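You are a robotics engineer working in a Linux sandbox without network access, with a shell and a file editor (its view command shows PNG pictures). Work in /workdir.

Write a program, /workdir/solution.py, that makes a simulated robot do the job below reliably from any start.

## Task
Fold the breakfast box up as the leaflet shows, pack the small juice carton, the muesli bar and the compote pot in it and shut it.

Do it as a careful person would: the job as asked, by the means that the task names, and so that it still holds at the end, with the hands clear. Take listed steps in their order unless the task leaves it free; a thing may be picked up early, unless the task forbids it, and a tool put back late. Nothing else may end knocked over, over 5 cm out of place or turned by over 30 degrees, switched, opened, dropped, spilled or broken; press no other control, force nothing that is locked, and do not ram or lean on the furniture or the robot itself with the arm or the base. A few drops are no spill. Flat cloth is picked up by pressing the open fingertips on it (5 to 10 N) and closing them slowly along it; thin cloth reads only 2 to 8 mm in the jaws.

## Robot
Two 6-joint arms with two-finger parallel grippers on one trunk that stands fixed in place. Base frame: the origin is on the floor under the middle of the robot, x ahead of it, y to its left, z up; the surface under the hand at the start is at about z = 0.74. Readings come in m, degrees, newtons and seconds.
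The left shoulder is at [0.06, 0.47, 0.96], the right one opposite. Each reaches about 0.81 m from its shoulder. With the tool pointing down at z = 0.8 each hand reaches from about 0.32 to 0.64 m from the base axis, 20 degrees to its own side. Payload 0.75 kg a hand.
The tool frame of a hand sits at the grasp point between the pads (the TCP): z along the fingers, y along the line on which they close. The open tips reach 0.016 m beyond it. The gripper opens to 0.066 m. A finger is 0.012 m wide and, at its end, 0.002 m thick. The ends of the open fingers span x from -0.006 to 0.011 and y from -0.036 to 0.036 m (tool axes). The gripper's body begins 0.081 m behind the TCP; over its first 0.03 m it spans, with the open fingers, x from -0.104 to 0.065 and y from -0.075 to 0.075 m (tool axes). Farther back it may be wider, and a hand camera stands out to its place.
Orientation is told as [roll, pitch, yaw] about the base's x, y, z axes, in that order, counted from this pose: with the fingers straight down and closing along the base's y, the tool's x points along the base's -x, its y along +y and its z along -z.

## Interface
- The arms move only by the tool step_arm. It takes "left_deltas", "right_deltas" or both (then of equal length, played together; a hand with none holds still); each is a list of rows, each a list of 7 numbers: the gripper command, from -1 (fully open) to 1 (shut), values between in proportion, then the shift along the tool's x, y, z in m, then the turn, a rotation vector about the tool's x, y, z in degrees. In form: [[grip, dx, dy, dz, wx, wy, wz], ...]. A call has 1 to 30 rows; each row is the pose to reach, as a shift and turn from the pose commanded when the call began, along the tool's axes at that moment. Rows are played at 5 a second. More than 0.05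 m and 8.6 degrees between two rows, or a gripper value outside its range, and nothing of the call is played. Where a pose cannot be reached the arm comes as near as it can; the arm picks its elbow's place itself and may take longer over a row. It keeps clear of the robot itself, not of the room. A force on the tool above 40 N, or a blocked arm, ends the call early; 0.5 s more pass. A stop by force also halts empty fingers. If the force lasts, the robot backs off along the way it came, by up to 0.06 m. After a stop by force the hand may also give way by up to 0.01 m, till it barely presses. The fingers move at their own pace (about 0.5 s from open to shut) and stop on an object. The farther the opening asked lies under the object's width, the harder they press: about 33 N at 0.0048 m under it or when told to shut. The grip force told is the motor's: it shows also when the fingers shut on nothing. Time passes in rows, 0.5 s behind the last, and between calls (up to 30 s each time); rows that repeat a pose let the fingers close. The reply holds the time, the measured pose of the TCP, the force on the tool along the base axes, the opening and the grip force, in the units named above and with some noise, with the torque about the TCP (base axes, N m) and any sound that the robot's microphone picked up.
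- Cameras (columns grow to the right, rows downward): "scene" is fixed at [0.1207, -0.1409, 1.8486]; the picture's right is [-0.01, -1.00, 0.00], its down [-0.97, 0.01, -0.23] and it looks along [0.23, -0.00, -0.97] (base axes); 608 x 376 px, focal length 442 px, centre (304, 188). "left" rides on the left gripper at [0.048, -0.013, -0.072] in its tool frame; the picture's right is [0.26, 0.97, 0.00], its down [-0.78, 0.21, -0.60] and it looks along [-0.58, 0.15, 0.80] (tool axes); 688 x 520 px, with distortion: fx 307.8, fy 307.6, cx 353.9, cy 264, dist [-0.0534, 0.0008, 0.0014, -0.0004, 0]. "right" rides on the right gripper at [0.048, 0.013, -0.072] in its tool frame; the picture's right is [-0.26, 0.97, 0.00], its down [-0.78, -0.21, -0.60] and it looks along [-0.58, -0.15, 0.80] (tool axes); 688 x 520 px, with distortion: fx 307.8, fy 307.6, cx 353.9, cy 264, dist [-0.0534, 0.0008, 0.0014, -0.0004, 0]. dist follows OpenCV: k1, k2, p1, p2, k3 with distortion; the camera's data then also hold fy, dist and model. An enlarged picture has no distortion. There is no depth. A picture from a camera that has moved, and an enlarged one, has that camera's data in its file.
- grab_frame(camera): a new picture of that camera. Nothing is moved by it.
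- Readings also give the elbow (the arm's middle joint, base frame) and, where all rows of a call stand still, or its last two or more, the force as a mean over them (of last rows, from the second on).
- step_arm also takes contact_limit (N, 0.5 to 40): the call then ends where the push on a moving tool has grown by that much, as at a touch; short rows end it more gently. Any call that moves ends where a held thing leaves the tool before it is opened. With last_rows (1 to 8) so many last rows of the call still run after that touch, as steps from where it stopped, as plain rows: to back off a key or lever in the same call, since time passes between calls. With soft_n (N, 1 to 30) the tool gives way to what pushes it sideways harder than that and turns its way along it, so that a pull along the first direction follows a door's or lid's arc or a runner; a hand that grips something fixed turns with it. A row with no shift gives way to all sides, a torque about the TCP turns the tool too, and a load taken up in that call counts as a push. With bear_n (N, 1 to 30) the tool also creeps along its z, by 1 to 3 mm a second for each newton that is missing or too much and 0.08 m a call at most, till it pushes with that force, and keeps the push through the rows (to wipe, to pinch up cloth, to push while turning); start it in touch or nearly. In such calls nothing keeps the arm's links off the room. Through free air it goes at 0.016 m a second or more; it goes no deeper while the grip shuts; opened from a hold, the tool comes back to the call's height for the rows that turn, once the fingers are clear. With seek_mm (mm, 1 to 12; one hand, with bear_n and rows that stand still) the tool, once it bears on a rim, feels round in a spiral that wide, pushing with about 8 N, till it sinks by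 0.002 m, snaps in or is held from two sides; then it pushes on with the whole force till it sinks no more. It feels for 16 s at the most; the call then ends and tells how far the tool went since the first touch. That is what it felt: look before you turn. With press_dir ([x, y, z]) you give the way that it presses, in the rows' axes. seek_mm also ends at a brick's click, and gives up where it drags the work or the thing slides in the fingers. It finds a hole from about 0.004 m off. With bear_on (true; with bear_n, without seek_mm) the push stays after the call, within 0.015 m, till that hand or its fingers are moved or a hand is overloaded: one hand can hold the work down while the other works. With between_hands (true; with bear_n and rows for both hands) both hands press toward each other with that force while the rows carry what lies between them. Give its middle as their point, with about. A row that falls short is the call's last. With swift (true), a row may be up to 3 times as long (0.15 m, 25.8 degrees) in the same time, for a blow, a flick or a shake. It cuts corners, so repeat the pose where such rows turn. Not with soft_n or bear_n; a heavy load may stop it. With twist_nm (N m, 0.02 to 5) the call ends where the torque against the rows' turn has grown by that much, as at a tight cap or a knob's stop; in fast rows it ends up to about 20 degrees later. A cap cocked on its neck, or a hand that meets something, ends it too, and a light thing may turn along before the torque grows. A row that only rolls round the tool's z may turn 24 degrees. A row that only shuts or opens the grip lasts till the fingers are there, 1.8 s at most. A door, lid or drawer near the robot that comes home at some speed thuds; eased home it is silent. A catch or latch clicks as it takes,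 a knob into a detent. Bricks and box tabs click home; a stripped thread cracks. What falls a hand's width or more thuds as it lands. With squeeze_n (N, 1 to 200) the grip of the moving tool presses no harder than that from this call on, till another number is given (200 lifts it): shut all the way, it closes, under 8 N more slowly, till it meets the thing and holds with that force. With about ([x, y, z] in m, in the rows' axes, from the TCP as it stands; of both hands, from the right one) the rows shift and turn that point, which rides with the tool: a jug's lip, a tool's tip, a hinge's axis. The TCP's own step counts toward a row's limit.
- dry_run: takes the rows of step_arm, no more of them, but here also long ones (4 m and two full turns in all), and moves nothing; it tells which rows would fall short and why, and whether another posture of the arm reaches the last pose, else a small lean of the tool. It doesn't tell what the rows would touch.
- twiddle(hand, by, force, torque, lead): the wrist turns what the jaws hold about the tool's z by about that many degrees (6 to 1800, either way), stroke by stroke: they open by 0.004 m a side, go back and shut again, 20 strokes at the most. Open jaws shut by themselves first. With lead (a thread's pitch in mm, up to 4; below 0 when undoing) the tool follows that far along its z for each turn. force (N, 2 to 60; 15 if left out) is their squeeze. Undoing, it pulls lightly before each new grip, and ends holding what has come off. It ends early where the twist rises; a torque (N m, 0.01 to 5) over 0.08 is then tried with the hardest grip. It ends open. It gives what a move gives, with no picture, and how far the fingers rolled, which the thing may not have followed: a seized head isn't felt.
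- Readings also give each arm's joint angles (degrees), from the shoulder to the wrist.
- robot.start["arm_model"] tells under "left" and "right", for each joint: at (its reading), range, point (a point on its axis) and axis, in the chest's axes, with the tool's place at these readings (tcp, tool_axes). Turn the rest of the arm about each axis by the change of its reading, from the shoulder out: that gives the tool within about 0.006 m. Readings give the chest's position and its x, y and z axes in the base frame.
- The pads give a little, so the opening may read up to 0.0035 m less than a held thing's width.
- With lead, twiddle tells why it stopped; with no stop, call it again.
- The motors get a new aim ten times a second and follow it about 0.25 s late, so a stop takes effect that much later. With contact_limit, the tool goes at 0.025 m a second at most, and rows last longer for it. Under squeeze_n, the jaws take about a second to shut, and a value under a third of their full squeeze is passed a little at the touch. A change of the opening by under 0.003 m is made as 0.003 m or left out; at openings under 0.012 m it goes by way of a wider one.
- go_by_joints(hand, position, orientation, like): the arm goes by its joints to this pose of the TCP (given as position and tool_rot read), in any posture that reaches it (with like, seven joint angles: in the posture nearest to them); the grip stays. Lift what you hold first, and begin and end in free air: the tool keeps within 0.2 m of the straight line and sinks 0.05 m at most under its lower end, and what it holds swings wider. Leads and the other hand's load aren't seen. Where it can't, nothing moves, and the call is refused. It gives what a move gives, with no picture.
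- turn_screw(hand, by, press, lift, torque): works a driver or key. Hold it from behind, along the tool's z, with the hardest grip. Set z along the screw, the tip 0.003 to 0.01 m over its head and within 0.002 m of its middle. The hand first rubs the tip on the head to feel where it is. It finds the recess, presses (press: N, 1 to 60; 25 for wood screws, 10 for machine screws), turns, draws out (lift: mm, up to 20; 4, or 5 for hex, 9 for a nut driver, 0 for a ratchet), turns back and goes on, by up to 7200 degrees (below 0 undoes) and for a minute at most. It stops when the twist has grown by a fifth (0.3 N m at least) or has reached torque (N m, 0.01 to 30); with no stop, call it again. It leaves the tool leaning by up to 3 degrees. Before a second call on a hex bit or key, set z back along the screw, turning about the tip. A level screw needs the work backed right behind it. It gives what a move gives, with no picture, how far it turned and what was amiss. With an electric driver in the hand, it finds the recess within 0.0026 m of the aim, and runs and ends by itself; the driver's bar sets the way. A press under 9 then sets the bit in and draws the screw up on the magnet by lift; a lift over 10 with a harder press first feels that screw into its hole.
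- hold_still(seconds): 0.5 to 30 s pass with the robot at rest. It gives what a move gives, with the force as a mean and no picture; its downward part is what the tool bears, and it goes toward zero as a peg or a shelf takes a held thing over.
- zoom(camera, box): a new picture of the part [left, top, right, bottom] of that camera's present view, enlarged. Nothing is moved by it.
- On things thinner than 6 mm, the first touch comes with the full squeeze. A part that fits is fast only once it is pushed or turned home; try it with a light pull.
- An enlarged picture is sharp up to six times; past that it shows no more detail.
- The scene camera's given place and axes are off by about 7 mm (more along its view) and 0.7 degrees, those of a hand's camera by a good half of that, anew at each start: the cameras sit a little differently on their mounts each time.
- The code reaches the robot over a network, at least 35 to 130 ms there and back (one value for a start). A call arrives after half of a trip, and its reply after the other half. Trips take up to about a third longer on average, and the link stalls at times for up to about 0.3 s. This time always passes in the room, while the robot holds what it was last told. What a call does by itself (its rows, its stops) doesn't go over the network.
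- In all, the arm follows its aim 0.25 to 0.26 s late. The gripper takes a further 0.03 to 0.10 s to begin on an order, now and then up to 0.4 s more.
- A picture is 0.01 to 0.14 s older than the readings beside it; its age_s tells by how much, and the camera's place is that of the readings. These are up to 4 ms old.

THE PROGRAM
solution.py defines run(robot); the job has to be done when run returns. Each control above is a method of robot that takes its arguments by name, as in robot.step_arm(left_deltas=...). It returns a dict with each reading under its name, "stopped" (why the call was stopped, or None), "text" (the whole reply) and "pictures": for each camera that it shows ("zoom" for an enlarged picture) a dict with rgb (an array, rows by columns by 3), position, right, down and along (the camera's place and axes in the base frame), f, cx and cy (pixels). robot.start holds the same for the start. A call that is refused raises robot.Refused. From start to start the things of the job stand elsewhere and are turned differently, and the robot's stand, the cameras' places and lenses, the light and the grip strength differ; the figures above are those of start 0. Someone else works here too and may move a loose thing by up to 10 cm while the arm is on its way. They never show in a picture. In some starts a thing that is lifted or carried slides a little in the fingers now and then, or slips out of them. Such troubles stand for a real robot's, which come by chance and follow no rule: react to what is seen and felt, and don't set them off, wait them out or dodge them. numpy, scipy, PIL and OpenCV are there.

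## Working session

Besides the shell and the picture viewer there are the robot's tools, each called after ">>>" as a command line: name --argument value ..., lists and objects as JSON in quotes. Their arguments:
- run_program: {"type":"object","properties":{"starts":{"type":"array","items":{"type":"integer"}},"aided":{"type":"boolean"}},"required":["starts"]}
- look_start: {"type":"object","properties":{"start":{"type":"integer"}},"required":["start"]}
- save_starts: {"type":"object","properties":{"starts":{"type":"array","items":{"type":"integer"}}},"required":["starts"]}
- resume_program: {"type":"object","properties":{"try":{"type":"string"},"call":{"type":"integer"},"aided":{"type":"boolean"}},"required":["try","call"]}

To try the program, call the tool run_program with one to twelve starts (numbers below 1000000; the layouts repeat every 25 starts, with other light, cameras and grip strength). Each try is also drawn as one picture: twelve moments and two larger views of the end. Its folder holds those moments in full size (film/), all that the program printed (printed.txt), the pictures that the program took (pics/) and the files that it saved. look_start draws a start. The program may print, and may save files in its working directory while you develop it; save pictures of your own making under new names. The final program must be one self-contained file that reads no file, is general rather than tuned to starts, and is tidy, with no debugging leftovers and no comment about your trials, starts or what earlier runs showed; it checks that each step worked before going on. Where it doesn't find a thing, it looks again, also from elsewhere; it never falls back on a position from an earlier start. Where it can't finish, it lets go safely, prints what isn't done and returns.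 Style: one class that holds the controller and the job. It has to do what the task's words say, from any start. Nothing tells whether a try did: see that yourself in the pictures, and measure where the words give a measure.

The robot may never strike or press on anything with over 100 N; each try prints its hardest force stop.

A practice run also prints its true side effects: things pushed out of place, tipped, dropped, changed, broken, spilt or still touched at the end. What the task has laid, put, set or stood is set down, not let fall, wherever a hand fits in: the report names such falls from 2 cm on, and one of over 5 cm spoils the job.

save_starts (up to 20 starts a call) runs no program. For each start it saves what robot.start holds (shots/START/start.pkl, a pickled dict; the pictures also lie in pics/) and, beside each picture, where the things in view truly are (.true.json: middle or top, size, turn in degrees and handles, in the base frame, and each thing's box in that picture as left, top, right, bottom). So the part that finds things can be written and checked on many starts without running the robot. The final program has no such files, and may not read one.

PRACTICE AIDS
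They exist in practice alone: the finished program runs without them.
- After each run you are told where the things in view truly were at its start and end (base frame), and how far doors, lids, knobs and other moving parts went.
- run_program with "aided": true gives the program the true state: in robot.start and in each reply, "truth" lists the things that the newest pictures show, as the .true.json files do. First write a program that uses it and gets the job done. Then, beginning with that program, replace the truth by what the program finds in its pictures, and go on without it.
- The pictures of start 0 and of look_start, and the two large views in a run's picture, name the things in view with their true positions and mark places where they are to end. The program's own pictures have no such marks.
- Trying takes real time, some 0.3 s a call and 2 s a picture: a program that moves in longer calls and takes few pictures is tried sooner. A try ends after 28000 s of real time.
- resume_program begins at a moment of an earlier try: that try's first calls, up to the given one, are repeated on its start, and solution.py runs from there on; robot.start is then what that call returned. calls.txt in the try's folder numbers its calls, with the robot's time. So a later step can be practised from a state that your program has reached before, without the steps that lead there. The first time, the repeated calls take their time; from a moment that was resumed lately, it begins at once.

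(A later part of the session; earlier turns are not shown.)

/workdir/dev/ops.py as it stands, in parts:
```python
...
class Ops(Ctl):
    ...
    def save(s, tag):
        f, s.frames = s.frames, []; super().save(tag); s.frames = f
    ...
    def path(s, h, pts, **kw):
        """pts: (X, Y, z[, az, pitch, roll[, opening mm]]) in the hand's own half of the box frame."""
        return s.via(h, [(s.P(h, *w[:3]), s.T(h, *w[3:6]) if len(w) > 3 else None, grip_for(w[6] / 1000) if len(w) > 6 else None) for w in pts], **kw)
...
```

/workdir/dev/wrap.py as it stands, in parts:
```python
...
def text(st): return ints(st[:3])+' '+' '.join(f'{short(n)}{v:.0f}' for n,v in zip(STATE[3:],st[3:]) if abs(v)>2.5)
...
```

>>> run_program --starts '[200,201,202,203,205,207,208,209,214,219,222,224]' --aided false

```text
start 200: the program ran to its end; ended at 904 s after 528 calls; force stops 0; side effects: none; picture: runs/081_start200/film.png
truly, at the start (base frame, m): breakfast box middle [0.292, -0.204, 0.741], turned -116.0 degrees; small juice carton middle [0.383, -0.514, 0.756], turned -114.0 degrees; breakfast box inside top [0.295, -0.206, 0.742], turned -116.0 degrees; muesli bar middle [0.317, 0.365, 0.749], turned -145.0 degrees; compote pot middle [0.611, -0.244, 0.757], turned 164.0 degrees; breakfast box left front ear middle [0.272, -0.05, 0.741], turned to -0.0 degrees (shut 90.0, open 0.0); breakfast box right back ear middle [0.312, -0.358, 0.741], turned to 0.0 degrees (shut 90.0, open 0.0); breakfast box right lid wing middle [0.397, -0.389, 0.741], turned to 0.0 degrees (shut 90.0, open 0.0); breakfast box left wall top middle [0.365, -0.055, 0.741], turned to 0.0 degrees (shut 90.0, open 0.0); breakfast box left inner wall middle [0.379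, -0.027, 0.741], turned to 0.0 degrees (shut 90.0, open 0.0); breakfast box left outer wall middle [0.351, -0.083, 0.741], turned to 0.0 degrees (shut 90.0, open 0.0); breakfast box right outer wall middle [0.232, -0.325, 0.741], turned to 0.0 degrees (shut 90.0, open 0.0); breakfast box right wall top middle [0.218, -0.353, 0.741], turned to 0.0 degrees (shut 90.0, open 0.0); breakfast box back wall middle [0.37, -0.243, 0.741], turned to -0.0 degrees (shut 90.0, open 0.0); breakfast box right inner wall middle [0.205, -0.381, 0.741], turned to 0.0 degrees (shut 90.0, open 0.0); breakfast box lid middle [0.448, -0.281, 0.741], turned to -0.0 degrees (shut 90.0, open 0.0)
truly, at the end (base frame, m): breakfast box right wall top middle [0.352, -0.124, 0.799], turned to 95.4 degrees (shut 90.0, open 0.0); breakfast box right outer wall middle [0.352, -0.126, 0.77], turned to 89.6 degrees (shut 90.0, open 0.0); breakfast box right inner wall middle [0.352, -0.122, 0.77], turned to 84.9 degrees (shut 90.0, open 0.0); breakfast box left wall top middle [0.346, 0.083, 0.799], turned to 88.2 degrees (shut 90.0, open 0.0); breakfast box left front ear middle [0.313, 0.082, 0.769], turned to 89.5 degrees (shut 90.0, open 0.0); breakfast box left outer wall middle [0.346, 0.086, 0.77], turned to 89.6 degrees (shut 90.0, open 0.0)
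truly, parts that move: breakfast box left front ear turns from 90 (shut) to 0 (open) degrees: -0 at the start, -18.1 to 161.3 on the way, 89.5 at the end; breakfast box right back ear turns from 90 (shut) to 0 (open) degrees: 0 at the start, -31 to 161.9 on the way, 89.5 at the end; breakfast box right lid wing turns from 90 (shut) to 0 (open) degrees: 0 at the start, 0 to 172 on the way, 92.9 at the end; breakfast box left wall top turns from 90 (shut) to 0 (open) degrees: 0 at the start, 0 to 103.5 on the way, 88.2 at the end; breakfast box left inner wall turns from 90 (shut) to 0 (open) degrees: 0 at the start, -0.1 to 104.7 on the way, 91.4 at the end; breakfast box left outer wall turns from 90 (shut) to 0 (open) degrees: 0 at the start, 0 to 90.9 on the way, 89.6 at the end; breakfast box right outer wall turns from 90 (shut) to 0 (open) degrees: 0 at the start, 0 to 90.4 on the way, 89.6 at the end; breakfast box right wall top turns from 90 (shut) to 0 (open) degrees: 0 at the start, 0 to 103 on the way, 95.4 at the end
The box is folded, packed and shut.

start 201: the program ran to its end; ended at 877 s after 544 calls; force stops 0; side effects: none; picture: runs/081_start201/film.png
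truly, at the start (base frame, m): breakfast box middle [0.264, -0.081, 0.741], turned -113.0 degrees; small juice carton middle [0.453, -0.298, 0.758], turned 171.0 degrees; breakfast box inside top [0.268, -0.082, 0.742], turned -113.0 degrees; muesli bar middle [0.465, 0.386, 0.749], turned 132.0 degrees; compote pot middle [0.597, -0.319, 0.757], turned 18.0 degrees; breakfast box right lid wing middle [0.38, -0.258, 0.741], turned to -0.0 degrees (shut 90.0, open 0.0); breakfast box right back ear middle [0.293, -0.233, 0.741], turned to 0.0 degrees (shut 90.0, open 0.0); breakfast box right wall top middle [0.2, -0.234, 0.741], turned to 0.0 degrees (shut 90.0, open 0.0); breakfast box right outer wall middle [0.212, -0.205, 0.741], turned to 0.0 degrees (shut 90.0, open 0.0); breakfast box lid middle [0.424, -0.148, 0.741], turned to -0.0 degrees (shut 90.0, open 0.0); breakfast box right inner wall middle [0.188, -0.262, 0.741], turned to 0.0 degrees (shut 90.0, open 0.0); breakfast box back wall middle [0.345, -0.114, 0.741], turned to -0.0 degrees (shut 90.0, open 0.0); breakfast box tuck flap middle [0.501, -0.18, 0.741], turned to 0.0 degrees (shut 90.0, open 0.0); breakfast box left outer wall middle [0.316, 0.044, 0.741], turned to -0.0 degrees (shut 90.0, open 0.0); breakfast box left wall top middle [0.328, 0.073, 0.741], turned to -0.0 degrees (shut 90.0, open 0.0); breakfast box left front ear middle [0.235, 0.072, 0.741], turned to -0.0 degrees (shut 90.0, open 0.0)
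truly, at the end (base frame, m): breakfast box right wall top middle [0.34, -0.123, 0.799], turned to 94.5 degrees (shut 90.0, open 0.0); breakfast box right outer wall middle [0.34, -0.125, 0.77], turned to 89.6 degrees (shut 90.0, open 0.0); breakfast box right inner wall middle [0.341, -0.12, 0.77], turned to 85.8 degrees (shut 90.0, open 0.0); breakfast box right lid wing middle [0.34, -0.116, 0.775], turned to 90.9 degrees (shut 90.0, open 0.0); breakfast box left wall top middle [0.354, 0.084, 0.799], turned to 88.6 degrees (shut 90.0, open 0.0); breakfast box left front ear middle [0.321, 0.086, 0.769], turned to 89.5 degrees (shut 90.0, open 0.0); breakfast box left outer wall middle [0.354, 0.087, 0.77], turned to 89.6 degrees (shut 90.0, open 0.0)
truly, parts that move: breakfast box right lid wing turns from 90 (shut) to 0 (open) degrees: -0 at the start, -0 to 172 on the way, 90.9 at the end; breakfast box right back ear turns from 90 (shut) to 0 (open) degrees: 0 at the start, -30 to 166 on the way, 89.5 at the end; breakfast box right wall top turns from 90 (shut) to 0 (open) degrees: 0 at the start, 0 to 102.8 on the way, 94.5 at the end; breakfast box right outer wall turns from 90 (shut) to 0 (open) degrees: 0 at the start, 0 to 90.4 on the way, 89.6 at the end; breakfast box lid turns from 90 (shut) to 0 (open) degrees: -0 at the start, -64.4 to 91.5 on the way, 91.3 at the end; breakfast box right inner wall turns from 90 (shut) to 0 (open) degrees: 0 at the start, 0 to 104.1 on the way, 85.8 at the end; breakfast box back wall turns from 90 (shut) to 0 (open) degrees: -0 at the start, -0 to 149.1 on the way, 90.8 at the end; breakfast box tuck flap turns from 90 (shut) to 0 (open) degrees: 0 at the start, 0 to 127.1 on the way, 88.2 at the end
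The box is folded, packed and shut.

start 202: the program ran to its end; ended at 911 s after 571 calls; force stops 0; side effects: none; picture: runs/081_start202/film.png
truly, at the start (base frame, m): breakfast box middle [0.319, 0.108, 0.741], turned -57.0 degrees; small juice carton middle [0.495, -0.398, 0.756], turned 71.0 degrees; breakfast box inside top [0.323, 0.11, 0.742], turned -57.0 degrees; muesli bar middle [0.489, 0.377, 0.75], turned -97.0 degrees; compote pot middle [0.537, -0.215, 0.757], turned 0.0 degrees; breakfast box right front ear middle [0.317, -0.047, 0.741], turned to -0.0 degrees (shut 90.0, open 0.0); breakfast box right inner wall middle [0.426, -0.057, 0.741], turned to -0.0 degrees (shut 90.0, open 0.0); breakfast box right wall top middle [0.41, -0.032, 0.741], turned to -0.0 degrees (shut 90.0, open 0.0); breakfast box right outer wall middle [0.393, -0.005, 0.741], turned to -0.0 degrees (shut 90.0, open 0.0); breakfast box back wall middle [0.393, 0.156, 0.741], turned to -0.0 degrees (shut 90.0, open 0.0); breakfast box front wall middle [0.246, 0.061, 0.741], turned to 0.0 degrees (shut 90.0, open 0.0); breakfast box left outer wall middle [0.246, 0.222, 0.741], turned to 0.0 degrees (shut 90.0, open 0.0); breakfast box right back ear middle [0.462, 0.046, 0.741], turned to 0.0 degrees (shut 90.0, open 0.0); breakfast box left back ear middle [0.322, 0.263, 0.741], turned to 0.0 degrees (shut 90.0, open 0.0); breakfast box left wall top middle [0.229, 0.248, 0.741], turned to -0.0 degrees (shut 90.0, open 0.0); breakfast box left front ear middle [0.177, 0.17, 0.741], turned to -0.0 degrees (shut 90.0, open 0.0)
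truly, at the end (base frame, m): breakfast box right wall top middle [0.348, -0.127, 0.799], turned to 94.8 degrees (shut 90.0, open 0.0); breakfast box right front ear middle [0.315, -0.129, 0.769], turned to 89.5 degrees (shut 90.0, open 0.0); breakfast box right outer wall middle [0.348, -0.129, 0.77], turned to 89.6 degrees (shut 90.0, open 0.0); breakfast box right inner wall middle [0.348, -0.125, 0.77], turned to 85.1 degrees (shut 90.0, open 0.0); breakfast box right lid wing middle [0.347, -0.122, 0.775], turned to 88.3 degrees (shut 90.0, open 0.0); breakfast box left wall top middle [0.338, 0.08, 0.799], turned to 88.7 degrees (shut 90.0, open 0.0); breakfast box left outer wall middle [0.338, 0.082, 0.77], turned to 89.6 degrees (shut 90.0, open 0.0)
truly, parts that move: breakfast box right front ear turns from 90 (shut) to 0 (open) degrees: -0 at the start, -28.1 to 156.5 on the way, 89.5 at the end; breakfast box right inner wall turns from 90 (shut) to 0 (open) degrees: -0 at the start, -0 to 103.1 on the way, 85.1 at the end; breakfast box right wall top turns from 90 (shut) to 0 (open) degrees: -0 at the start, -0 to 103 on the way, 94.8 at the end; breakfast box right outer wall turns from 90 (shut) to 0 (open) degrees: -0 at the start, -0 to 90.8 on the way, 89.6 at the end; breakfast box back wall turns from 90 (shut) to 0 (open) degrees: -0 at the start, -0 to 148.4 on the way, 91.2 at the end; breakfast box front wall turns from 90 (shut) to 0 (open) degrees: 0 at the start, 0 to 146.5 on the way, 89.2 at the end; breakfast box left outer wall turns from 90 (shut) to 0 (open) degrees: 0 at the start, 0 to 90.6 on the way, 89.6 at the end; breakfast box right back ear turns from 90 (shut) to 0 (open) degrees: 0 at the start, -28.2 to 164.5 on the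 way, 89.5 at the end
The box is folded, packed and shut.

start 203: the program ran to its end; ended at 923 s after 559 calls; force stops 0; side effects: none; picture: runs/081_start203/film.png
truly, at the start (base frame, m): breakfast box middle [0.294, -0.183, 0.741], turned -82.0 degrees; small juice carton middle [0.502, -0.345, 0.758], turned 143.0 degrees; breakfast box inside top [0.298, -0.183, 0.742], turned -82.0 degrees; muesli bar middle [0.627, 0.169, 0.749], turned 22.0 degrees; compote pot middle [0.626, -0.331, 0.757], turned -154.0 degrees; breakfast box left back ear middle [0.361, -0.043, 0.741], turned to -0.0 degrees (shut 90.0, open 0.0); breakfast box left inner wall middle [0.266, 0.012, 0.741], turned to 0.0 degrees (shut 90.0, open 0.0); breakfast box left wall top middle [0.27, -0.019, 0.741], turned to 0.0 degrees (shut 90.0, open 0.0); breakfast box right inner wall middle [0.323, -0.378, 0.741], turned to -0.0 degrees (shut 90.0, open 0.0); breakfast box left outer wall middle [0.275, -0.05, 0.741], turned to 0.0 degrees (shut 90.0, open 0.0); breakfast box left lid wing middle [0.451, -0.04, 0.741], turned to -0.0 degrees (shut 90.0, open 0.0); breakfast box right wall top middle [0.318, -0.348, 0.741], turned to -0.0 degrees (shut 90.0, open 0.0); breakfast box right outer wall middle [0.314, -0.317, 0.741], turned to 0.0 degrees (shut 90.0, open 0.0); breakfast box right back ear middle [0.398, -0.299, 0.741], turned to 0.0 degrees (shut 90.0, open 0.0); breakfast box left front ear middle [0.191, -0.068, 0.741], turned to 0.0 degrees (shut 90.0, open 0.0); breakfast box right front ear middle [0.228, -0.324, 0.741], turned to -0.0 degrees (shut 90.0, open 0.0)
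truly, at the end (base frame, m): breakfast box right wall top middle [0.342, -0.129, 0.799], turned to 95.4 degrees (shut 90.0, open 0.0); breakfast box right outer wall middle [0.342, -0.131, 0.77], turned to 89.6 degrees (shut 90.0, open 0.0); breakfast box right inner wall middle [0.342, -0.126, 0.77], turned to 84.3 degrees (shut 90.0, open 0.0); breakfast box left wall top middle [0.35, 0.078, 0.799], turned to 89.2 degrees (shut 90.0, open 0.0); breakfast box left outer wall middle [0.35, 0.081, 0.77], turned to 89.6 degrees (shut 90.0, open 0.0)
truly, parts that move: breakfast box left back ear turns from 90 (shut) to 0 (open) degrees: -0 at the start, -17 to 165.3 on the way, 89.5 at the end; breakfast box left inner wall turns from 90 (shut) to 0 (open) degrees: 0 at the start, 0 to 106 on the way, 90.5 at the end; breakfast box left wall top turns from 90 (shut) to 0 (open) degrees: 0 at the start, 0 to 103.4 on the way, 89.2 at the end; breakfast box right inner wall turns from 90 (shut) to 0 (open) degrees: -0 at the start, -0 to 102.2 on the way, 84.3 at the end; breakfast box left outer wall turns from 90 (shut) to 0 (open) degrees: 0 at the start, 0 to 91 on the way, 89.6 at the end; breakfast box left lid wing turns from 90 (shut) to 0 (open) degrees: -0 at the start, -0 to 172 on the way, 94.4 at the end; breakfast box right wall top turns from 90 (shut) to 0 (open) degrees: -0 at the start, -0 to 103 on the way, 95.4 at the end; breakfast box right outer wall turns from 90 (shut) to 0 (open) degrees: 0 at the start, 0 to 90.5 on the way, 89.6 at the end
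The box is folded, packed and shut.

start 205: the program ran to its end; ended at 1060 s after 652 calls; force stops 0; side effects: none; picture: runs/081_start205/film.png
truly, at the start (base frame, m): breakfast box middle [0.3, 0.032, 0.741], turned -90.0 degrees; small juice carton middle [0.351, -0.252, 0.756], turned -28.0 degrees; breakfast box inside top [0.304, 0.032, 0.742], turned -90.0 degrees; muesli bar middle [0.462, 0.355, 0.749], turned -30.0 degrees; compote pot middle [0.572, -0.231, 0.757], turned -72.0 degrees; breakfast box right wall top middle [0.3, -0.134, 0.741], turned to 0.0 degrees (shut 90.0, open 0.0); breakfast box right outer wall middle [0.3, -0.103, 0.741], turned to 0.0 degrees (shut 90.0, open 0.0); breakfast box right inner wall middle [0.3, -0.165, 0.741], turned to 0.0 degrees (shut 90.0, open 0.0); breakfast box right back ear middle [0.386, -0.097, 0.741], turned to 0.0 degrees (shut 90.0, open 0.0); breakfast box right front ear middle [0.214, -0.097, 0.741], turned to -0.0 degrees (shut 90.0, open 0.0); breakfast box right lid wing middle [0.476, -0.088, 0.741], turned to 0.0 degrees (shut 90.0, open 0.0); breakfast box back wall middle [0.388, 0.032, 0.741], turned to -0.0 degrees (shut 90.0, open 0.0); breakfast box left outer wall middle [0.3, 0.167, 0.741], turned to 0.0 degrees (shut 90.0, open 0.0); breakfast box left front ear middle [0.214, 0.161, 0.741], turned to -0.0 degrees (shut 90.0, open 0.0); breakfast box front wall middle [0.213, 0.032, 0.741], turned to 0.0 degrees (shut 90.0, open 0.0); breakfast box left wall top middle [0.3, 0.198, 0.741], turned to 0.0 degrees (shut 90.0, open 0.0)
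truly, at the end (base frame, m): breakfast box right wall top middle [0.351, -0.118, 0.799], turned to 94.8 degrees (shut 90.0, open 0.0); breakfast box right outer wall middle [0.351, -0.12, 0.77], turned to 89.6 degrees (shut 90.0, open 0.0); breakfast box right inner wall middle [0.351, -0.116, 0.77], turned to 85.5 degrees (shut 90.0, open 0.0); breakfast box right lid wing middle [0.35, -0.111, 0.775], turned to 90.9 degrees (shut 90.0, open 0.0); breakfast box left wall top middle [0.355, 0.089, 0.799], turned to 89.1 degrees (shut 90.0, open 0.0); breakfast box left outer wall middle [0.355, 0.092, 0.77], turned to 89.6 degrees (shut 90.0, open 0.0)
truly, parts that move: breakfast box right wall top turns from 90 (shut) to 0 (open) degrees: 0 at the start, 0 to 103.6 on the way, 94.8 at the end; breakfast box right outer wall turns from 90 (shut) to 0 (open) degrees: 0 at the start, 0 to 90.5 on the way, 89.6 at the end; breakfast box right inner wall turns from 90 (shut) to 0 (open) degrees: 0 at the start, 0 to 107.7 on the way, 85.5 at the end; breakfast box right back ear turns from 90 (shut) to 0 (open) degrees: 0 at the start, -29.9 to 163.1 on the way, 89.5 at the end; breakfast box right front ear turns from 90 (shut) to 0 (open) degrees: -0 at the start, -29.8 to 160.5 on the way, 89.5 at the end; breakfast box right lid wing turns from 90 (shut) to 0 (open) degrees: 0 at the start, 0 to 172 on the way, 90.9 at the end; breakfast box back wall turns from 90 (shut) to 0 (open) degrees: -0 at the start, -0 to 149.1 on the way, 91.1 at the end; breakfast box left outer wall turns from 90 (shut) to 0 (open) degrees: 0 at the start, 0 to 90.9 on the way, 89.6 at the end
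Trouble: the box does not look as it should
The box is folded, packed and shut.

start 207: the program ran to its end; ended at 937 s after 544 calls; force stops 0; side effects: none; picture: runs/081_start207/film.png
truly, at the start (base frame, m): breakfast box middle [0.323, -0.032, 0.741], turned -117.0 degrees; small juice carton middle [0.563, -0.274, 0.756], turned 167.0 degrees; breakfast box inside top [0.327, -0.034, 0.742], turned -117.0 degrees; muesli bar middle [0.463, 0.267, 0.749], turned -42.0 degrees; compote pot middle [0.67, -0.429, 0.757], turned -180.0 degrees; breakfast box left outer wall middle [0.385, 0.088, 0.741], turned to 0.0 degrees (shut 90.0, open 0.0); breakfast box left front ear middle [0.306, 0.123, 0.741], turned to -0.0 degrees (shut 90.0, open 0.0); breakfast box left wall top middle [0.4, 0.116, 0.741], turned to 0.0 degrees (shut 90.0, open 0.0); breakfast box left inner wall middle [0.414, 0.143, 0.741], turned to 0.0 degrees (shut 90.0, open 0.0); breakfast box left back ear middle [0.459, 0.043, 0.741], turned to 0.0 degrees (shut 90.0, open 0.0); breakfast box front wall middle [0.246, 0.009, 0.741], turned to 0.0 degrees (shut 90.0, open 0.0); breakfast box back wall middle [0.401, -0.072, 0.741], turned to -0.0 degrees (shut 90.0, open 0.0); breakfast box right lid wing middle [0.424, -0.219, 0.741], turned to 0.0 degrees (shut 90.0, open 0.0); breakfast box left lid wing middle [0.534, -0.007, 0.741], turned to 0.0 degrees (shut 90.0, open 0.0); breakfast box right back ear middle [0.34, -0.186, 0.741], turned to 0.0 degrees (shut 90.0, open 0.0); breakfast box lid middle [0.477, -0.112, 0.741], turned to -0.0 degrees (shut 90.0, open 0.0)
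truly, at the end (base frame, m): breakfast box right wall top middle [0.329, -0.129, 0.799], turned to 94.3 degrees (shut 90.0, open 0.0); breakfast box right outer wall middle [0.329, -0.131, 0.77], turned to 89.6 degrees (shut 90.0, open 0.0); breakfast box right inner wall middle [0.329, -0.127, 0.77], turned to 85.9 degrees (shut 90.0, open 0.0); breakfast box right lid wing middle [0.328, -0.123, 0.775], turned to 90.4 degrees (shut 90.0, open 0.0); breakfast box left wall top middle [0.351, 0.077, 0.799], turned to 88.3 degrees (shut 90.0, open 0.0)
truly, parts that move: breakfast box left outer wall turns from 90 (shut) to 0 (open) degrees: 0 at the start, 0 to 90.9 on the way, 89.6 at the end; breakfast box left front ear turns from 90 (shut) to 0 (open) degrees: -0 at the start, -18.7 to 165.9 on the way, 89.5 at the end; breakfast box left wall top turns from 90 (shut) to 0 (open) degrees: 0 at the start, 0 to 103.2 on the way, 88.3 at the end; breakfast box left inner wall turns from 90 (shut) to 0 (open) degrees: 0 at the start, 0 to 105.4 on the way, 91.4 at the end; breakfast box left back ear turns from 90 (shut) to 0 (open) degrees: 0 at the start, -18.7 to 160.9 on the way, 89.5 at the end; breakfast box front wall turns from 90 (shut) to 0 (open) degrees: 0 at the start, 0 to 148.6 on the way, 89.1 at the end; breakfast box back wall turns from 90 (shut) to 0 (open) degrees: -0 at the start, -0 to 149.1 on the way, 91.3 at the end; breakfast box right lid wing turns from 90 (shut) to 0 (open) degrees: 0 at the start, 0 to 172 on the way, 90.4 at the end
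The box is folded, packed and shut.

start 208: the program ran to its end; ended at 978 s after 585 calls; force stops 0; side effects: none; picture: runs/081_start208/film.png
truly, at the start (base frame, m): breakfast box middle [0.269, -0.105, 0.741], turned -74.0 degrees; small juice carton middle [0.612, -0.299, 0.756], turned 104.0 degrees; breakfast box inside top [0.272, -0.104, 0.742], turned -74.0 degrees; muesli bar middle [0.388, 0.269, 0.749], turned -109.0 degrees; compote pot middle [0.403, -0.304, 0.758], turned -133.0 degrees; breakfast box left back ear middle [0.316, 0.042, 0.741], turned to 0.0 degrees (shut 90.0, open 0.0); breakfast box left outer wall middle [0.232, 0.025, 0.741], turned to 0.0 degrees (shut 90.0, open 0.0); breakfast box left wall top middle [0.224, 0.055, 0.741], turned to -0.0 degrees (shut 90.0, open 0.0); breakfast box left inner wall middle [0.215, 0.084, 0.741], turned to -0.0 degrees (shut 90.0, open 0.0); breakfast box right inner wall middle [0.322, -0.295, 0.741], turned to -0.0 degrees (shut 90.0, open 0.0); breakfast box left lid wing middle [0.406, 0.057, 0.741], turned to 0.0 degrees (shut 90.0, open 0.0); breakfast box right wall top middle [0.314, -0.266, 0.741], turned to -0.0 degrees (shut 90.0, open 0.0); breakfast box left front ear middle [0.151, -0.004, 0.741], turned to 0.0 degrees (shut 90.0, open 0.0); breakfast box back wall middle [0.353, -0.082, 0.741], turned to 0.0 degrees (shut 90.0, open 0.0); breakfast box right back ear middle [0.386, -0.207, 0.741], turned to 0.0 degrees (shut 90.0, open 0.0); breakfast box right outer wall middle [0.305, -0.235, 0.741], turned to -0.0 degrees (shut 90.0, open 0.0)
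truly, at the end (base frame, m): breakfast box right wall top middle [0.351, -0.12, 0.799], turned to 90.8 degrees (shut 90.0, open 0.0); breakfast box right outer wall middle [0.351, -0.123, 0.77], turned to 89.6 degrees (shut 90.0, open 0.0); breakfast box right inner wall middle [0.351, -0.118, 0.77], turned to 89.5 degrees (shut 90.0, open 0.0); breakfast box left wall top middle [0.356, 0.087, 0.799], turned to 89.7 degrees (shut 90.0, open 0.0); breakfast box left front ear middle [0.323, 0.088, 0.769], turned to 89.5 degrees (shut 90.0, open 0.0); breakfast box left outer wall middle [0.356, 0.089, 0.77], turned to 89.6 degrees (shut 90.0, open 0.0)
truly, parts that move: breakfast box left back ear turns from 90 (shut) to 0 (open) degrees: 0 at the start, -18.4 to 160.6 on the way, 89.5 at the end; breakfast box left outer wall turns from 90 (shut) to 0 (open) degrees: 0 at the start, 0 to 90.7 on the way, 89.6 at the end; breakfast box left wall top turns from 90 (shut) to 0 (open) degrees: -0 at the start, -0 to 103.2 on the way, 89.7 at the end; breakfast box left inner wall turns from 90 (shut) to 0 (open) degrees: -0 at the start, -0 to 108.2 on the way, 90.1 at the end; breakfast box right inner wall turns from 90 (shut) to 0 (open) degrees: -0 at the start, -0 to 102.7 on the way, 89.5 at the end; breakfast box left lid wing turns from 90 (shut) to 0 (open) degrees: 0 at the start, 0 to 172 on the way, 93.1 at the end; breakfast box right wall top turns from 90 (shut) to 0 (open) degrees: -0 at the start, -0 to 103.6 on the way, 90.8 at the end; breakfast box left front ear turns from 90 (shut) to 0 (open) degrees: 0 at the start, -18.2 to 161.7 on the way, 89.5 at the end
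Trouble: stopped in row 6 (right hand): the held thing left the tool; the commanded pose is now the measured one
The box is folded, packed and shut.

start 209: the program ran to its end; ended at 988 s after 598 calls; force stops 1, the hardest at 48 N; side effects: none; picture: runs/081_start209/film.png
truly, at the start (base frame, m): breakfast box middle [0.387, -0.212, 0.741], turned -123.0 degrees; small juice carton middle [0.415, -0.454, 0.758], turned 42.0 degrees; breakfast box inside top [0.39, -0.214, 0.742], turned -123.0 degrees; muesli bar middle [0.445, 0.283, 0.749], turned 50.0 degrees; compote pot middle [0.567, -0.319, 0.759], turned -83.0 degrees; breakfast box left front ear middle [0.385, -0.057, 0.741], turned to -0.0 degrees (shut 90.0, open 0.0); breakfast box right back ear middle [0.388, -0.367, 0.741], turned to 0.0 degrees (shut 90.0, open 0.0); breakfast box right outer wall middle [0.313, -0.325, 0.741], turned to 0.0 degrees (shut 90.0, open 0.0); breakfast box right wall top middle [0.296, -0.351, 0.741], turned to 0.0 degrees (shut 90.0, open 0.0); breakfast box right inner wall middle [0.279, -0.377, 0.741], turned to 0.0 degrees (shut 90.0, open 0.0); breakfast box right lid wing middle [0.469, -0.408, 0.741], turned to -0.0 degrees (shut 90.0, open 0.0); breakfast box left outer wall middle [0.46, -0.099, 0.741], turned to -0.0 degrees (shut 90.0, open 0.0); breakfast box left wall top middle [0.477, -0.072, 0.741], turned to 0.0 degrees (shut 90.0, open 0.0); breakfast box left inner wall middle [0.494, -0.047, 0.741], turned to 0.0 degrees (shut 90.0, open 0.0); breakfast box back wall middle [0.46, -0.26, 0.741], turned to -0.0 degrees (shut 90.0, open 0.0); breakfast box front wall middle [0.313, -0.164, 0.741], turned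 to 0.0 degrees (shut 90.0, open 0.0)
truly, at the end (base frame, m): breakfast box right wall top middle [0.349, -0.121, 0.799], turned to 95.1 degrees (shut 90.0, open 0.0); breakfast box right outer wall middle [0.349, -0.124, 0.77], turned to 89.6 degrees (shut 90.0, open 0.0); breakfast box right inner wall middle [0.349, -0.118, 0.77], turned to 84.2 degrees (shut 90.0, open 0.0); breakfast box left wall top middle [0.353, 0.086, 0.799], turned to 88.7 degrees (shut 90.0, open 0.0); breakfast box left outer wall middle [0.353, 0.089, 0.77], turned to 89.6 degrees (shut 90.0, open 0.0)
truly, parts that move: breakfast box left front ear turns from 90 (shut) to 0 (open) degrees: -0 at the start, -16.9 to 162.2 on the way, 89.5 at the end; breakfast box right back ear turns from 90 (shut) to 0 (open) degrees: 0 at the start, -29.4 to 163.6 on the way, 89.5 at the end; breakfast box right outer wall turns from 90 (shut) to 0 (open) degrees: 0 at the start, 0 to 90.4 on the way, 89.6 at the end; breakfast box right wall top turns from 90 (shut) to 0 (open) degrees: 0 at the start, 0 to 102.8 on the way, 95.1 at the end; breakfast box right inner wall turns from 90 (shut) to 0 (open) degrees: 0 at the start, 0 to 104.5 on the way, 84.2 at the end; breakfast box right lid wing turns from 90 (shut) to 0 (open) degrees: -0 at the start, -0 to 172 on the way, 91.3 at the end; breakfast box left outer wall turns from 90 (shut) to 0 (open) degrees: -0 at the start, -0 to 90.7 on the way, 89.6 at the end; breakfast box left wall top turns from 90 (shut) to 0 (open) degrees: 0 at the start, -0.1 to 102.4 on the way, 88.7 at the end
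Trouble: stopped in row 3 (right hand): the force on the tool passed its limit at 48 N (the readings are from after the stop); the commanded pose is now the measured one
The box is folded, packed and shut.

start 214: the program ran to its end; ended at 971 s after 589 calls; force stops 0; side effects: none; picture: runs/081_start214/film.png
truly, at the start (base frame, m): breakfast box middle [0.292, 0.058, 0.741], turned -88.0 degrees; small juice carton middle [0.486, -0.257, 0.756], turned 114.0 degrees; breakfast box inside top [0.296, 0.058, 0.742], turned -88.0 degrees; muesli bar middle [0.459, 0.269, 0.749], turned 77.0 degrees; compote pot middle [0.666, -0.156, 0.757], turned 39.0 degrees; breakfast box right wall top middle [0.298, -0.108, 0.741], turned to 0.0 degrees (shut 90.0, open 0.0); breakfast box right inner wall middle [0.299, -0.139, 0.741], turned to 0.0 degrees (shut 90.0, open 0.0); breakfast box right outer wall middle [0.297, -0.077, 0.741], turned to 0.0 degrees (shut 90.0, open 0.0); breakfast box right back ear middle [0.383, -0.069, 0.741], turned to 0.0 degrees (shut 90.0, open 0.0); breakfast box right front ear middle [0.211, -0.074, 0.741], turned to -0.0 degrees (shut 90.0, open 0.0); breakfast box right lid wing middle [0.472, -0.056, 0.741], turned to 0.0 degrees (shut 90.0, open 0.0); breakfast box left outer wall middle [0.288, 0.193, 0.741], turned to 0.0 degrees (shut 90.0, open 0.0); breakfast box left back ear middle [0.374, 0.19, 0.741], turned to 0.0 degrees (shut 90.0, open 0.0); breakfast box left wall top middle [0.287, 0.224, 0.741], turned to 0.0 degrees (shut 90.0, open 0.0); breakfast box back wall middle [0.38, 0.061, 0.741], turned to -0.0 degrees (shut 90.0, open 0.0); breakfast box left inner wall middle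 [0.286, 0.255, 0.741], turned to 0.0 degrees (shut 90.0, open 0.0)
truly, at the end (base frame, m): breakfast box right wall top middle [0.35, -0.12, 0.799], turned to 92.8 degrees (shut 90.0, open 0.0); breakfast box right outer wall middle [0.35, -0.122, 0.77], turned to 89.6 degrees (shut 90.0, open 0.0); breakfast box right inner wall middle [0.35, -0.117, 0.77], turned to 87.5 degrees (shut 90.0, open 0.0); breakfast box left wall top middle [0.351, 0.088, 0.799], turned to 88.9 degrees (shut 90.0, open 0.0); breakfast box left outer wall middle [0.351, 0.09, 0.77], turned to 89.6 degrees (shut 90.0, open 0.0)
truly, parts that move: breakfast box right wall top turns from 90 (shut) to 0 (open) degrees: 0 at the start, 0 to 103.1 on the way, 92.8 at the end; breakfast box right inner wall turns from 90 (shut) to 0 (open) degrees: 0 at the start, 0 to 106.5 on the way, 87.5 at the end; breakfast box right outer wall turns from 90 (shut) to 0 (open) degrees: 0 at the start, 0 to 90.8 on the way, 89.6 at the end; breakfast box right back ear turns from 90 (shut) to 0 (open) degrees: 0 at the start, -28.9 to 165.1 on the way, 89.5 at the end; breakfast box right front ear turns from 90 (shut) to 0 (open) degrees: -0 at the start, -29.7 to 160.2 on the way, 89.5 at the end; breakfast box right lid wing turns from 90 (shut) to 0 (open) degrees: 0 at the start, 0 to 172 on the way, 90.5 at the end; breakfast box left outer wall turns from 90 (shut) to 0 (open) degrees: 0 at the start, 0 to 90.7 on the way, 89.6 at the end; breakfast box left back ear turns from 90 (shut) to 0 (open) degrees: 0 at the start, -18.8 to 161 on the way, 89.5 at the end
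Trouble: the pot is not where it was seen
The box is folded, packed and shut.

start 219: the program ran to its end; ended at 951 s after 542 calls; force stops 0; side effects: none; picture: runs/081_start219/film.png
truly, at the start (base frame, m): breakfast box middle [0.299, 0.045, 0.741], turned -53.0 degrees; small juice carton middle [0.403, -0.259, 0.756], turned 134.0 degrees; breakfast box inside top [0.302, 0.047, 0.742], turned -53.0 degrees; muesli bar middle [0.454, 0.517, 0.749], turned 108.0 degrees; compote pot middle [0.549, -0.133, 0.757], turned -51.0 degrees; breakfast box left lid wing middle [0.366, 0.246, 0.741], turned to 0.0 degrees (shut 90.0, open 0.0); breakfast box tuck flap middle [0.503, 0.201, 0.741], turned to -0.0 degrees (shut 90.0, open 0.0); breakfast box lid middle [0.437, 0.15, 0.741], turned to -0.0 degrees (shut 90.0, open 0.0); breakfast box right outer wall middle [0.381, -0.063, 0.741], turned to 0.0 degrees (shut 90.0, open 0.0); breakfast box right front ear middle [0.309, -0.11, 0.741], turned to -0.0 degrees (shut 90.0, open 0.0); breakfast box right wall top middle [0.4, -0.088, 0.741], turned to 0.0 degrees (shut 90.0, open 0.0); breakfast box right inner wall middle [0.418, -0.112, 0.741], turned to 0.0 degrees (shut 90.0, open 0.0); breakfast box left back ear middle [0.289, 0.2, 0.741], turned to 0.0 degrees (shut 90.0, open 0.0); breakfast box back wall middle [0.369, 0.098, 0.741], turned to -0.0 degrees (shut 90.0, open 0.0); breakfast box right back ear middle [0.446, -0.006, 0.741], turned to 0.0 degrees (shut 90.0, open 0.0); breakfast box front wall middle [0.23, -0.008, 0.741], turned to 0.0 degrees (shut 90.0, open 0.0)
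truly, at the end (base frame, m): breakfast box right wall top middle [0.35, -0.123, 0.799], turned to 89.4 degrees (shut 90.0, open 0.0); breakfast box right outer wall middle [0.35, -0.125, 0.77], turned to 89.6 degrees (shut 90.0, open 0.0); breakfast box right inner wall middle [0.35, -0.12, 0.77], turned to 90.6 degrees (shut 90.0, open 0.0); breakfast box left wall top middle [0.349, 0.085, 0.799], turned to 88.4 degrees (shut 90.0, open 0.0); breakfast box left outer wall middle [0.349, 0.087, 0.77], turned to 89.6 degrees (shut 90.0, open 0.0)
truly, parts that move: breakfast box left lid wing turns from 90 (shut) to 0 (open) degrees: 0 at the start, -0.2 to 172 on the way, 90.1 at the end; breakfast box tuck flap turns from 90 (shut) to 0 (open) degrees: -0 at the start, -0 to 127.3 on the way, 88.7 at the end; breakfast box lid turns from 90 (shut) to 0 (open) degrees: -0 at the start, -63.6 to 90.8 on the way, 90.8 at the end; breakfast box right outer wall turns from 90 (shut) to 0 (open) degrees: 0 at the start, 0 to 90.8 on the way, 89.6 at the end; breakfast box right front ear turns from 90 (shut) to 0 (open) degrees: -0 at the start, -30.3 to 159.7 on the way, 89.5 at the end; breakfast box right wall top turns from 90 (shut) to 0 (open) degrees: 0 at the start, 0 to 102.7 on the way, 89.4 at the end; breakfast box right inner wall turns from 90 (shut) to 0 (open) degrees: 0 at the start, 0 to 103.5 on the way, 90.6 at the end; breakfast box left back ear turns from 90 (shut) to 0 (open) degrees: 0 at the start, -18.8 to 162.2 on the way, 89.5 at the end
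The box is folded, packed and shut.

start 222: the program ran to its end; ended at 1189 s after 721 calls; force stops 0; side effects: none; picture: runs/081_start222/film.png
truly, at the start (base frame, m): breakfast box middle [0.32, 0.07, 0.741], turned -69.0 degrees; small juice carton middle [0.461, -0.308, 0.756], turned 28.0 degrees; breakfast box inside top [0.324, 0.072, 0.742], turned -69.0 degrees; muesli bar middle [0.457, 0.353, 0.749], turned -63.0 degrees; compote pot middle [0.523, -0.175, 0.757], turned 175.0 degrees; breakfast box right wall top middle [0.379, -0.085, 0.741], turned to 0.0 degrees (shut 90.0, open 0.0); breakfast box right inner wall middle [0.39, -0.114, 0.741], turned to 0.0 degrees (shut 90.0, open 0.0); breakfast box right front ear middle [0.285, -0.081, 0.741], turned to -0.0 degrees (shut 90.0, open 0.0); breakfast box right outer wall middle [0.368, -0.056, 0.741], turned to 0.0 degrees (shut 90.0, open 0.0); breakfast box right back ear middle [0.446, -0.02, 0.741], turned to 0.0 degrees (shut 90.0, open 0.0); breakfast box left back ear middle [0.355, 0.222, 0.741], turned to 0.0 degrees (shut 90.0, open 0.0); breakfast box front wall middle [0.239, 0.039, 0.741], turned to 0.0 degrees (shut 90.0, open 0.0); breakfast box left lid wing middle [0.442, 0.244, 0.741], turned to 0.0 degrees (shut 90.0, open 0.0); breakfast box left outer wall middle [0.272, 0.197, 0.741], turned to 0.0 degrees (shut 90.0, open 0.0); breakfast box left wall top middle [0.261, 0.226, 0.741], turned to 0.0 degrees (shut 90.0, open 0.0); breakfast box back wall middle [0.402, 0.101, 0.741], turned to -0.0 degrees (shut 90.0, open 0.0)
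truly, at the end (base frame, m): breakfast box right wall top middle [0.357, -0.115, 0.799], turned to 94.9 degrees (shut 90.0, open 0.0); breakfast box right inner wall middle [0.357, -0.112, 0.77], turned to 84.5 degrees (shut 90.0, open 0.0); breakfast box left wall top middle [0.364, 0.093, 0.799], turned to 87.6 degrees (shut 90.0, open 0.0); breakfast box left outer wall middle [0.364, 0.095, 0.77], turned to 89.5 degrees (shut 90.0, open 0.0); breakfast box left lid wing middle [0.362, 0.086, 0.775], turned to 91.3 degrees (shut 90.0, open 0.0)
truly, parts that move: breakfast box right wall top turns from 90 (shut) to 0 (open) degrees: 0 at the start, 0 to 102.9 on the way, 94.9 at the end; breakfast box right inner wall turns from 90 (shut) to 0 (open) degrees: 0 at the start, 0 to 107.8 on the way, 84.5 at the end; breakfast box right front ear turns from 90 (shut) to 0 (open) degrees: -0 at the start, -31.6 to 162.2 on the way, 89.5 at the end; breakfast box right outer wall turns from 90 (shut) to 0 (open) degrees: 0 at the start, 0 to 90.4 on the way, 89.6 at the end; breakfast box right back ear turns from 90 (shut) to 0 (open) degrees: 0 at the start, -29.3 to 165.4 on the way, 89.5 at the end; breakfast box left back ear turns from 90 (shut) to 0 (open) degrees: 0 at the start, -17.3 to 162.2 on the way, 89.5 at the end; breakfast box front wall turns from 90 (shut) to 0 (open) degrees: 0 at the start, 0 to 148.9 on the way, 89.3 at the end; breakfast box left lid wing turns from 90 (shut) to 0 (open) degrees: 0 at the start, 0 to 172 on the way, 91.3 at the end
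Trouble: stopped in row 18 (left hand): the held thing left the tool; the commanded pose is now the measured one
Trouble: a place is out of the right hand's reach
Trouble: the box does not look as it should
The box is folded, packed and shut.

start 224: the program ran to its end; ended at 908 s after 554 calls; force stops 0; side effects: none; picture: runs/081_start224/film.png
truly, at the start (base frame, m): breakfast box middle [0.285, 0.024, 0.741], turned -125.0 degrees; small juice carton middle [0.486, -0.401, 0.756], turned 34.0 degrees; breakfast box inside top [0.289, 0.022, 0.742], turned -125.0 degrees; muesli bar middle [0.385, 0.25, 0.75], turned -44.0 degrees; compote pot middle [0.589, -0.289, 0.757], turned 12.0 degrees; breakfast box left outer wall middle [0.363, 0.135, 0.741], turned to -0.0 degrees (shut 90.0, open 0.0); breakfast box right lid wing middle [0.361, -0.175, 0.741], turned to 0.0 degrees (shut 90.0, open 0.0); breakfast box left wall top middle [0.381, 0.16, 0.741], turned to -0.0 degrees (shut 90.0, open 0.0); breakfast box left front ear middle [0.289, 0.179, 0.741], turned to -0.0 degrees (shut 90.0, open 0.0); breakfast box left inner wall middle [0.399, 0.185, 0.741], turned to -0.0 degrees (shut 90.0, open 0.0); breakfast box left back ear middle [0.43, 0.081, 0.741], turned to 0.0 degrees (shut 90.0, open 0.0); breakfast box right back ear middle [0.282, -0.131, 0.741], turned to 0.0 degrees (shut 90.0, open 0.0); breakfast box front wall middle [0.214, 0.074, 0.741], turned to 0.0 degrees (shut 90.0, open 0.0); breakfast box back wall middle [0.357, -0.026, 0.741], turned to -0.0 degrees (shut 90.0, open 0.0); breakfast box lid middle [0.428, -0.076, 0.741], turned to -0.0 degrees (shut 90.0, open 0.0); breakfast box tuck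 flap middle [0.496, -0.124, 0.741], turned to -0.0 degrees (shut 90.0, open 0.0)
truly, at the end (base frame, m): breakfast box middle [0.347, -0.016, 0.741], turned -93.0 degrees; breakfast box right wall top middle [0.342, -0.12, 0.799], turned to 91.7 degrees (shut 90.0, open 0.0); breakfast box right outer wall middle [0.342, -0.122, 0.77], turned to 89.6 degrees (shut 90.0, open 0.0); breakfast box right inner wall middle [0.342, -0.117, 0.77], turned to 88.6 degrees (shut 90.0, open 0.0); breakfast box right lid wing middle [0.341, -0.113, 0.775], turned to 90.1 degrees (shut 90.0, open 0.0); breakfast box left wall top middle [0.353, 0.087, 0.799], turned to 89.2 degrees (shut 90.0, open 0.0); breakfast box left outer wall middle [0.353, 0.09, 0.77], turned to 89.6 degrees (shut 90.0, open 0.0); breakfast box left inner wall middle [0.352, 0.085, 0.77], turned to 90.5 degrees (shut 90.0, open 0.0)
truly, parts that move: breakfast box left outer wall turns from 90 (shut) to 0 (open) degrees: -0 at the start, -0 to 90.6 on the way, 89.6 at the end; breakfast box right lid wing turns from 90 (shut) to 0 (open) degrees: 0 at the start, 0 to 172 on the way, 90.1 at the end; breakfast box left wall top turns from 90 (shut) to 0 (open) degrees: -0 at the start, -0 to 103 on the way, 89.2 at the end; breakfast box left front ear turns from 90 (shut) to 0 (open) degrees: -0 at the start, -18.4 to 164.1 on the way, 89.5 at the end; breakfast box left inner wall turns from 90 (shut) to 0 (open) degrees: -0 at the start, -0 to 108.4 on the way, 90.5 at the end; breakfast box left back ear turns from 90 (shut) to 0 (open) degrees: 0 at the start, -19 to 160 on the way, 89.5 at the end; breakfast box right back ear turns from 90 (shut) to 0 (open) degrees: 0 at the start, -29.9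 to 163.6 on the way, 89.5 at the end; breakfast box front wall turns from 90 (shut) to 0 (open) degrees: 0 at the start, 0 to 148.2 on the way, 89.2 at the end
The box is folded, packed and shut.
```

```bash
cd /workdir; ls runs/081_start222 runs/081_start222/film; ls runs/081_start222/pics | wc -l; ls runs/081_start222/pics | tail -30; python -c "
from PIL import Image
import glob
for f in sorted(glob.glob('runs/081_start222/film/*'))+['runs/081_start222/film.png']:
    try: print(f, Image.open(f).size)
    except Exception as e: print(f)
"
```

```text
runs/081_start222:
calls.txt
film
film.png
pics
printed.txt
solution.py

runs/081_start222/film:
00_0s.png
01_48s.png
02_86s.png
03_134s.png
04_209s.png
05_327s.png
06_460s.png
07_633s.png
08_728s.png
09_861s.png
10_1006s.png
11_1189s.png
384
734_zoom.json
734_zoom.png
735_left.json
735_left.png
736_right.json
736_right.png
739_zoom.json
739_zoom.png
740_left.json
740_left.png
741_right.json
741_right.png
749_zoom.json
749_zoom.png
750_left.json
750_left.png
751_right.json
751_right.png
758_zoom.json
758_zoom.png
759_left.json
759_left.png
760_right.json
760_right.png
776_zoom.json
776_zoom.png
777_left.json
777_left.png
778_right.json
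778_right.png
runs/081_start222/film/00_0s.png (640, 400)
runs/081_start222/film/01_48s.png (640, 400)
runs/081_start222/film/02_86s.png (640, 400)
runs/081_start222/film/03_134s.png (640, 400)
runs/081_start222/film/04_209s.png (640, 400)
runs/081_start222/film/05_327s.png (640, 400)
runs/081_start222/film/06_460s.png (640, 400)
runs/081_start222/film/07_633s.png (640, 400)
runs/081_start222/film/08_728s.png (640, 400)
runs/081_start222/film/09_861s.png (640, 400)
runs/081_start222/film/10_1006s.png (640, 400)
runs/081_start222/film/11_1189s.png (640, 400)
runs/081_start222/film.png (1280, 1000)
```

View /workdir/runs/081_start222/film.png

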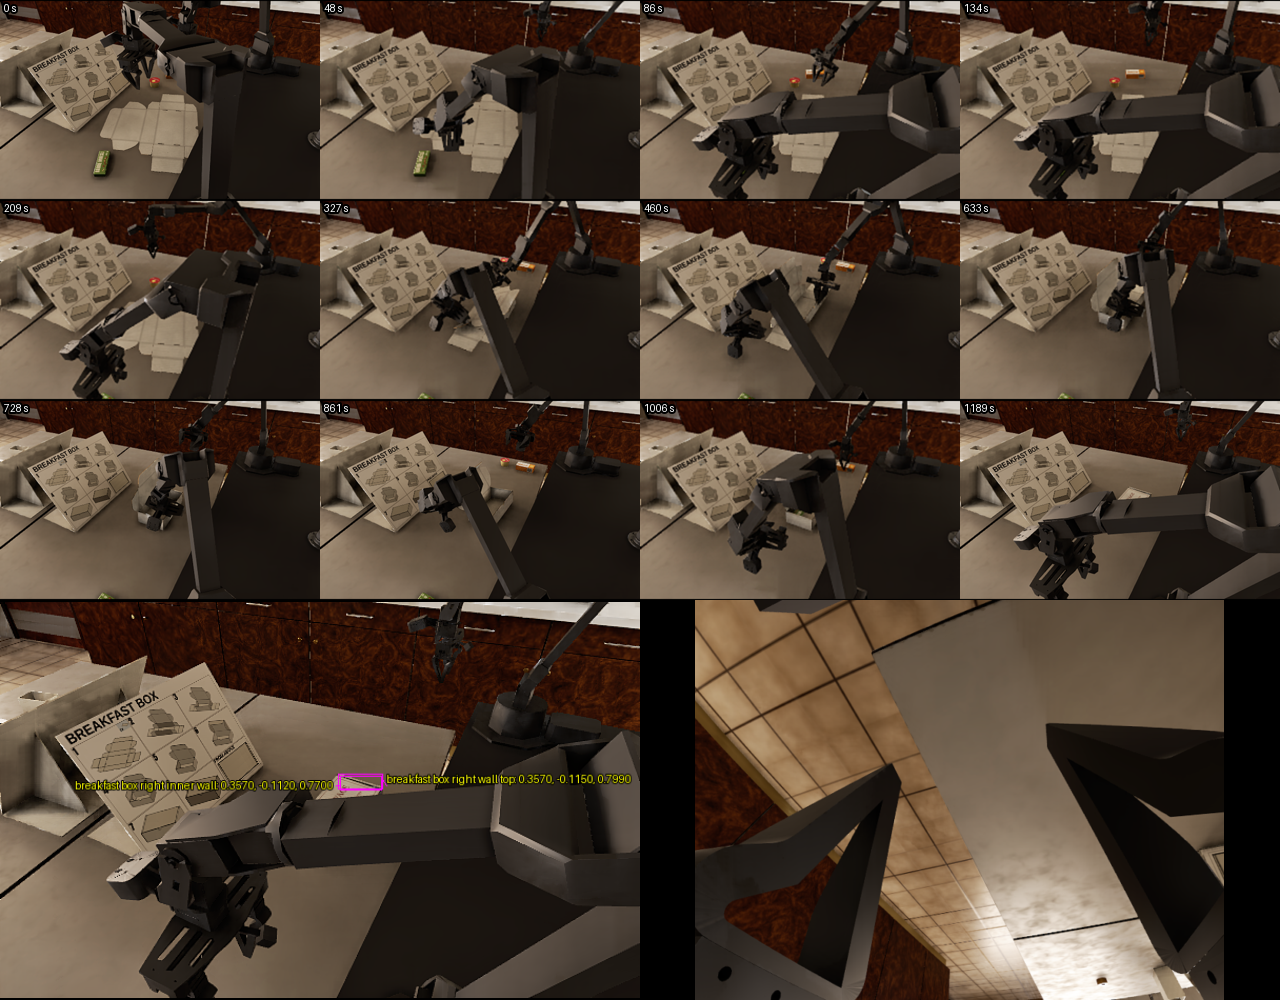

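```bash
cd /workdir && cat > dev/ends.py <<'EOF'
import sys,glob,os,re
from PIL import Image,ImageDraw,ImageOps
runs=sorted(glob.glob('/workdir/runs/'+sys.argv[1]))
def tiles(r):
    ps=sorted(glob.glob(r+'/pics/*.png'),key=lambda p:int(os.path.basename(p).split('_')[0]))
    n=[int(os.path.basename(p).split('_')[0]) for p in ps]
    single=[p for p,k in zip(ps,n) if k-1 not in n and k+1 not in n and 'zoom' not in p and 'scene' not in p]
    return [single[-1],ps[-2],ps[-1]]
W,H=330,250
for part in range(0,len(runs),12):
    rs=runs[part:part+12]
    im=Image.new('RGB',(6*W,((len(rs)+1)//2)*H))
    for i,r in enumerate(rs):
        for j,p in enumerate(tiles(r)):
            t=Image.open(p).convert('RGB')
            t=ImageOps.autocontrast(t,1).resize((W,H),Image.LANCZOS)
            ImageDraw.Draw(t).text((4,4),r.split('start')[-1]+' '+os.path.basename(p),fill=(255,255,0))
            im.paste(t,((i%2*3+j)*W,i//2*H))
    im.save('/workdir/dev/ends%d.png'%(part//12))
EOF
python dev/ends.py '081*'
```

```text
(no output)
```

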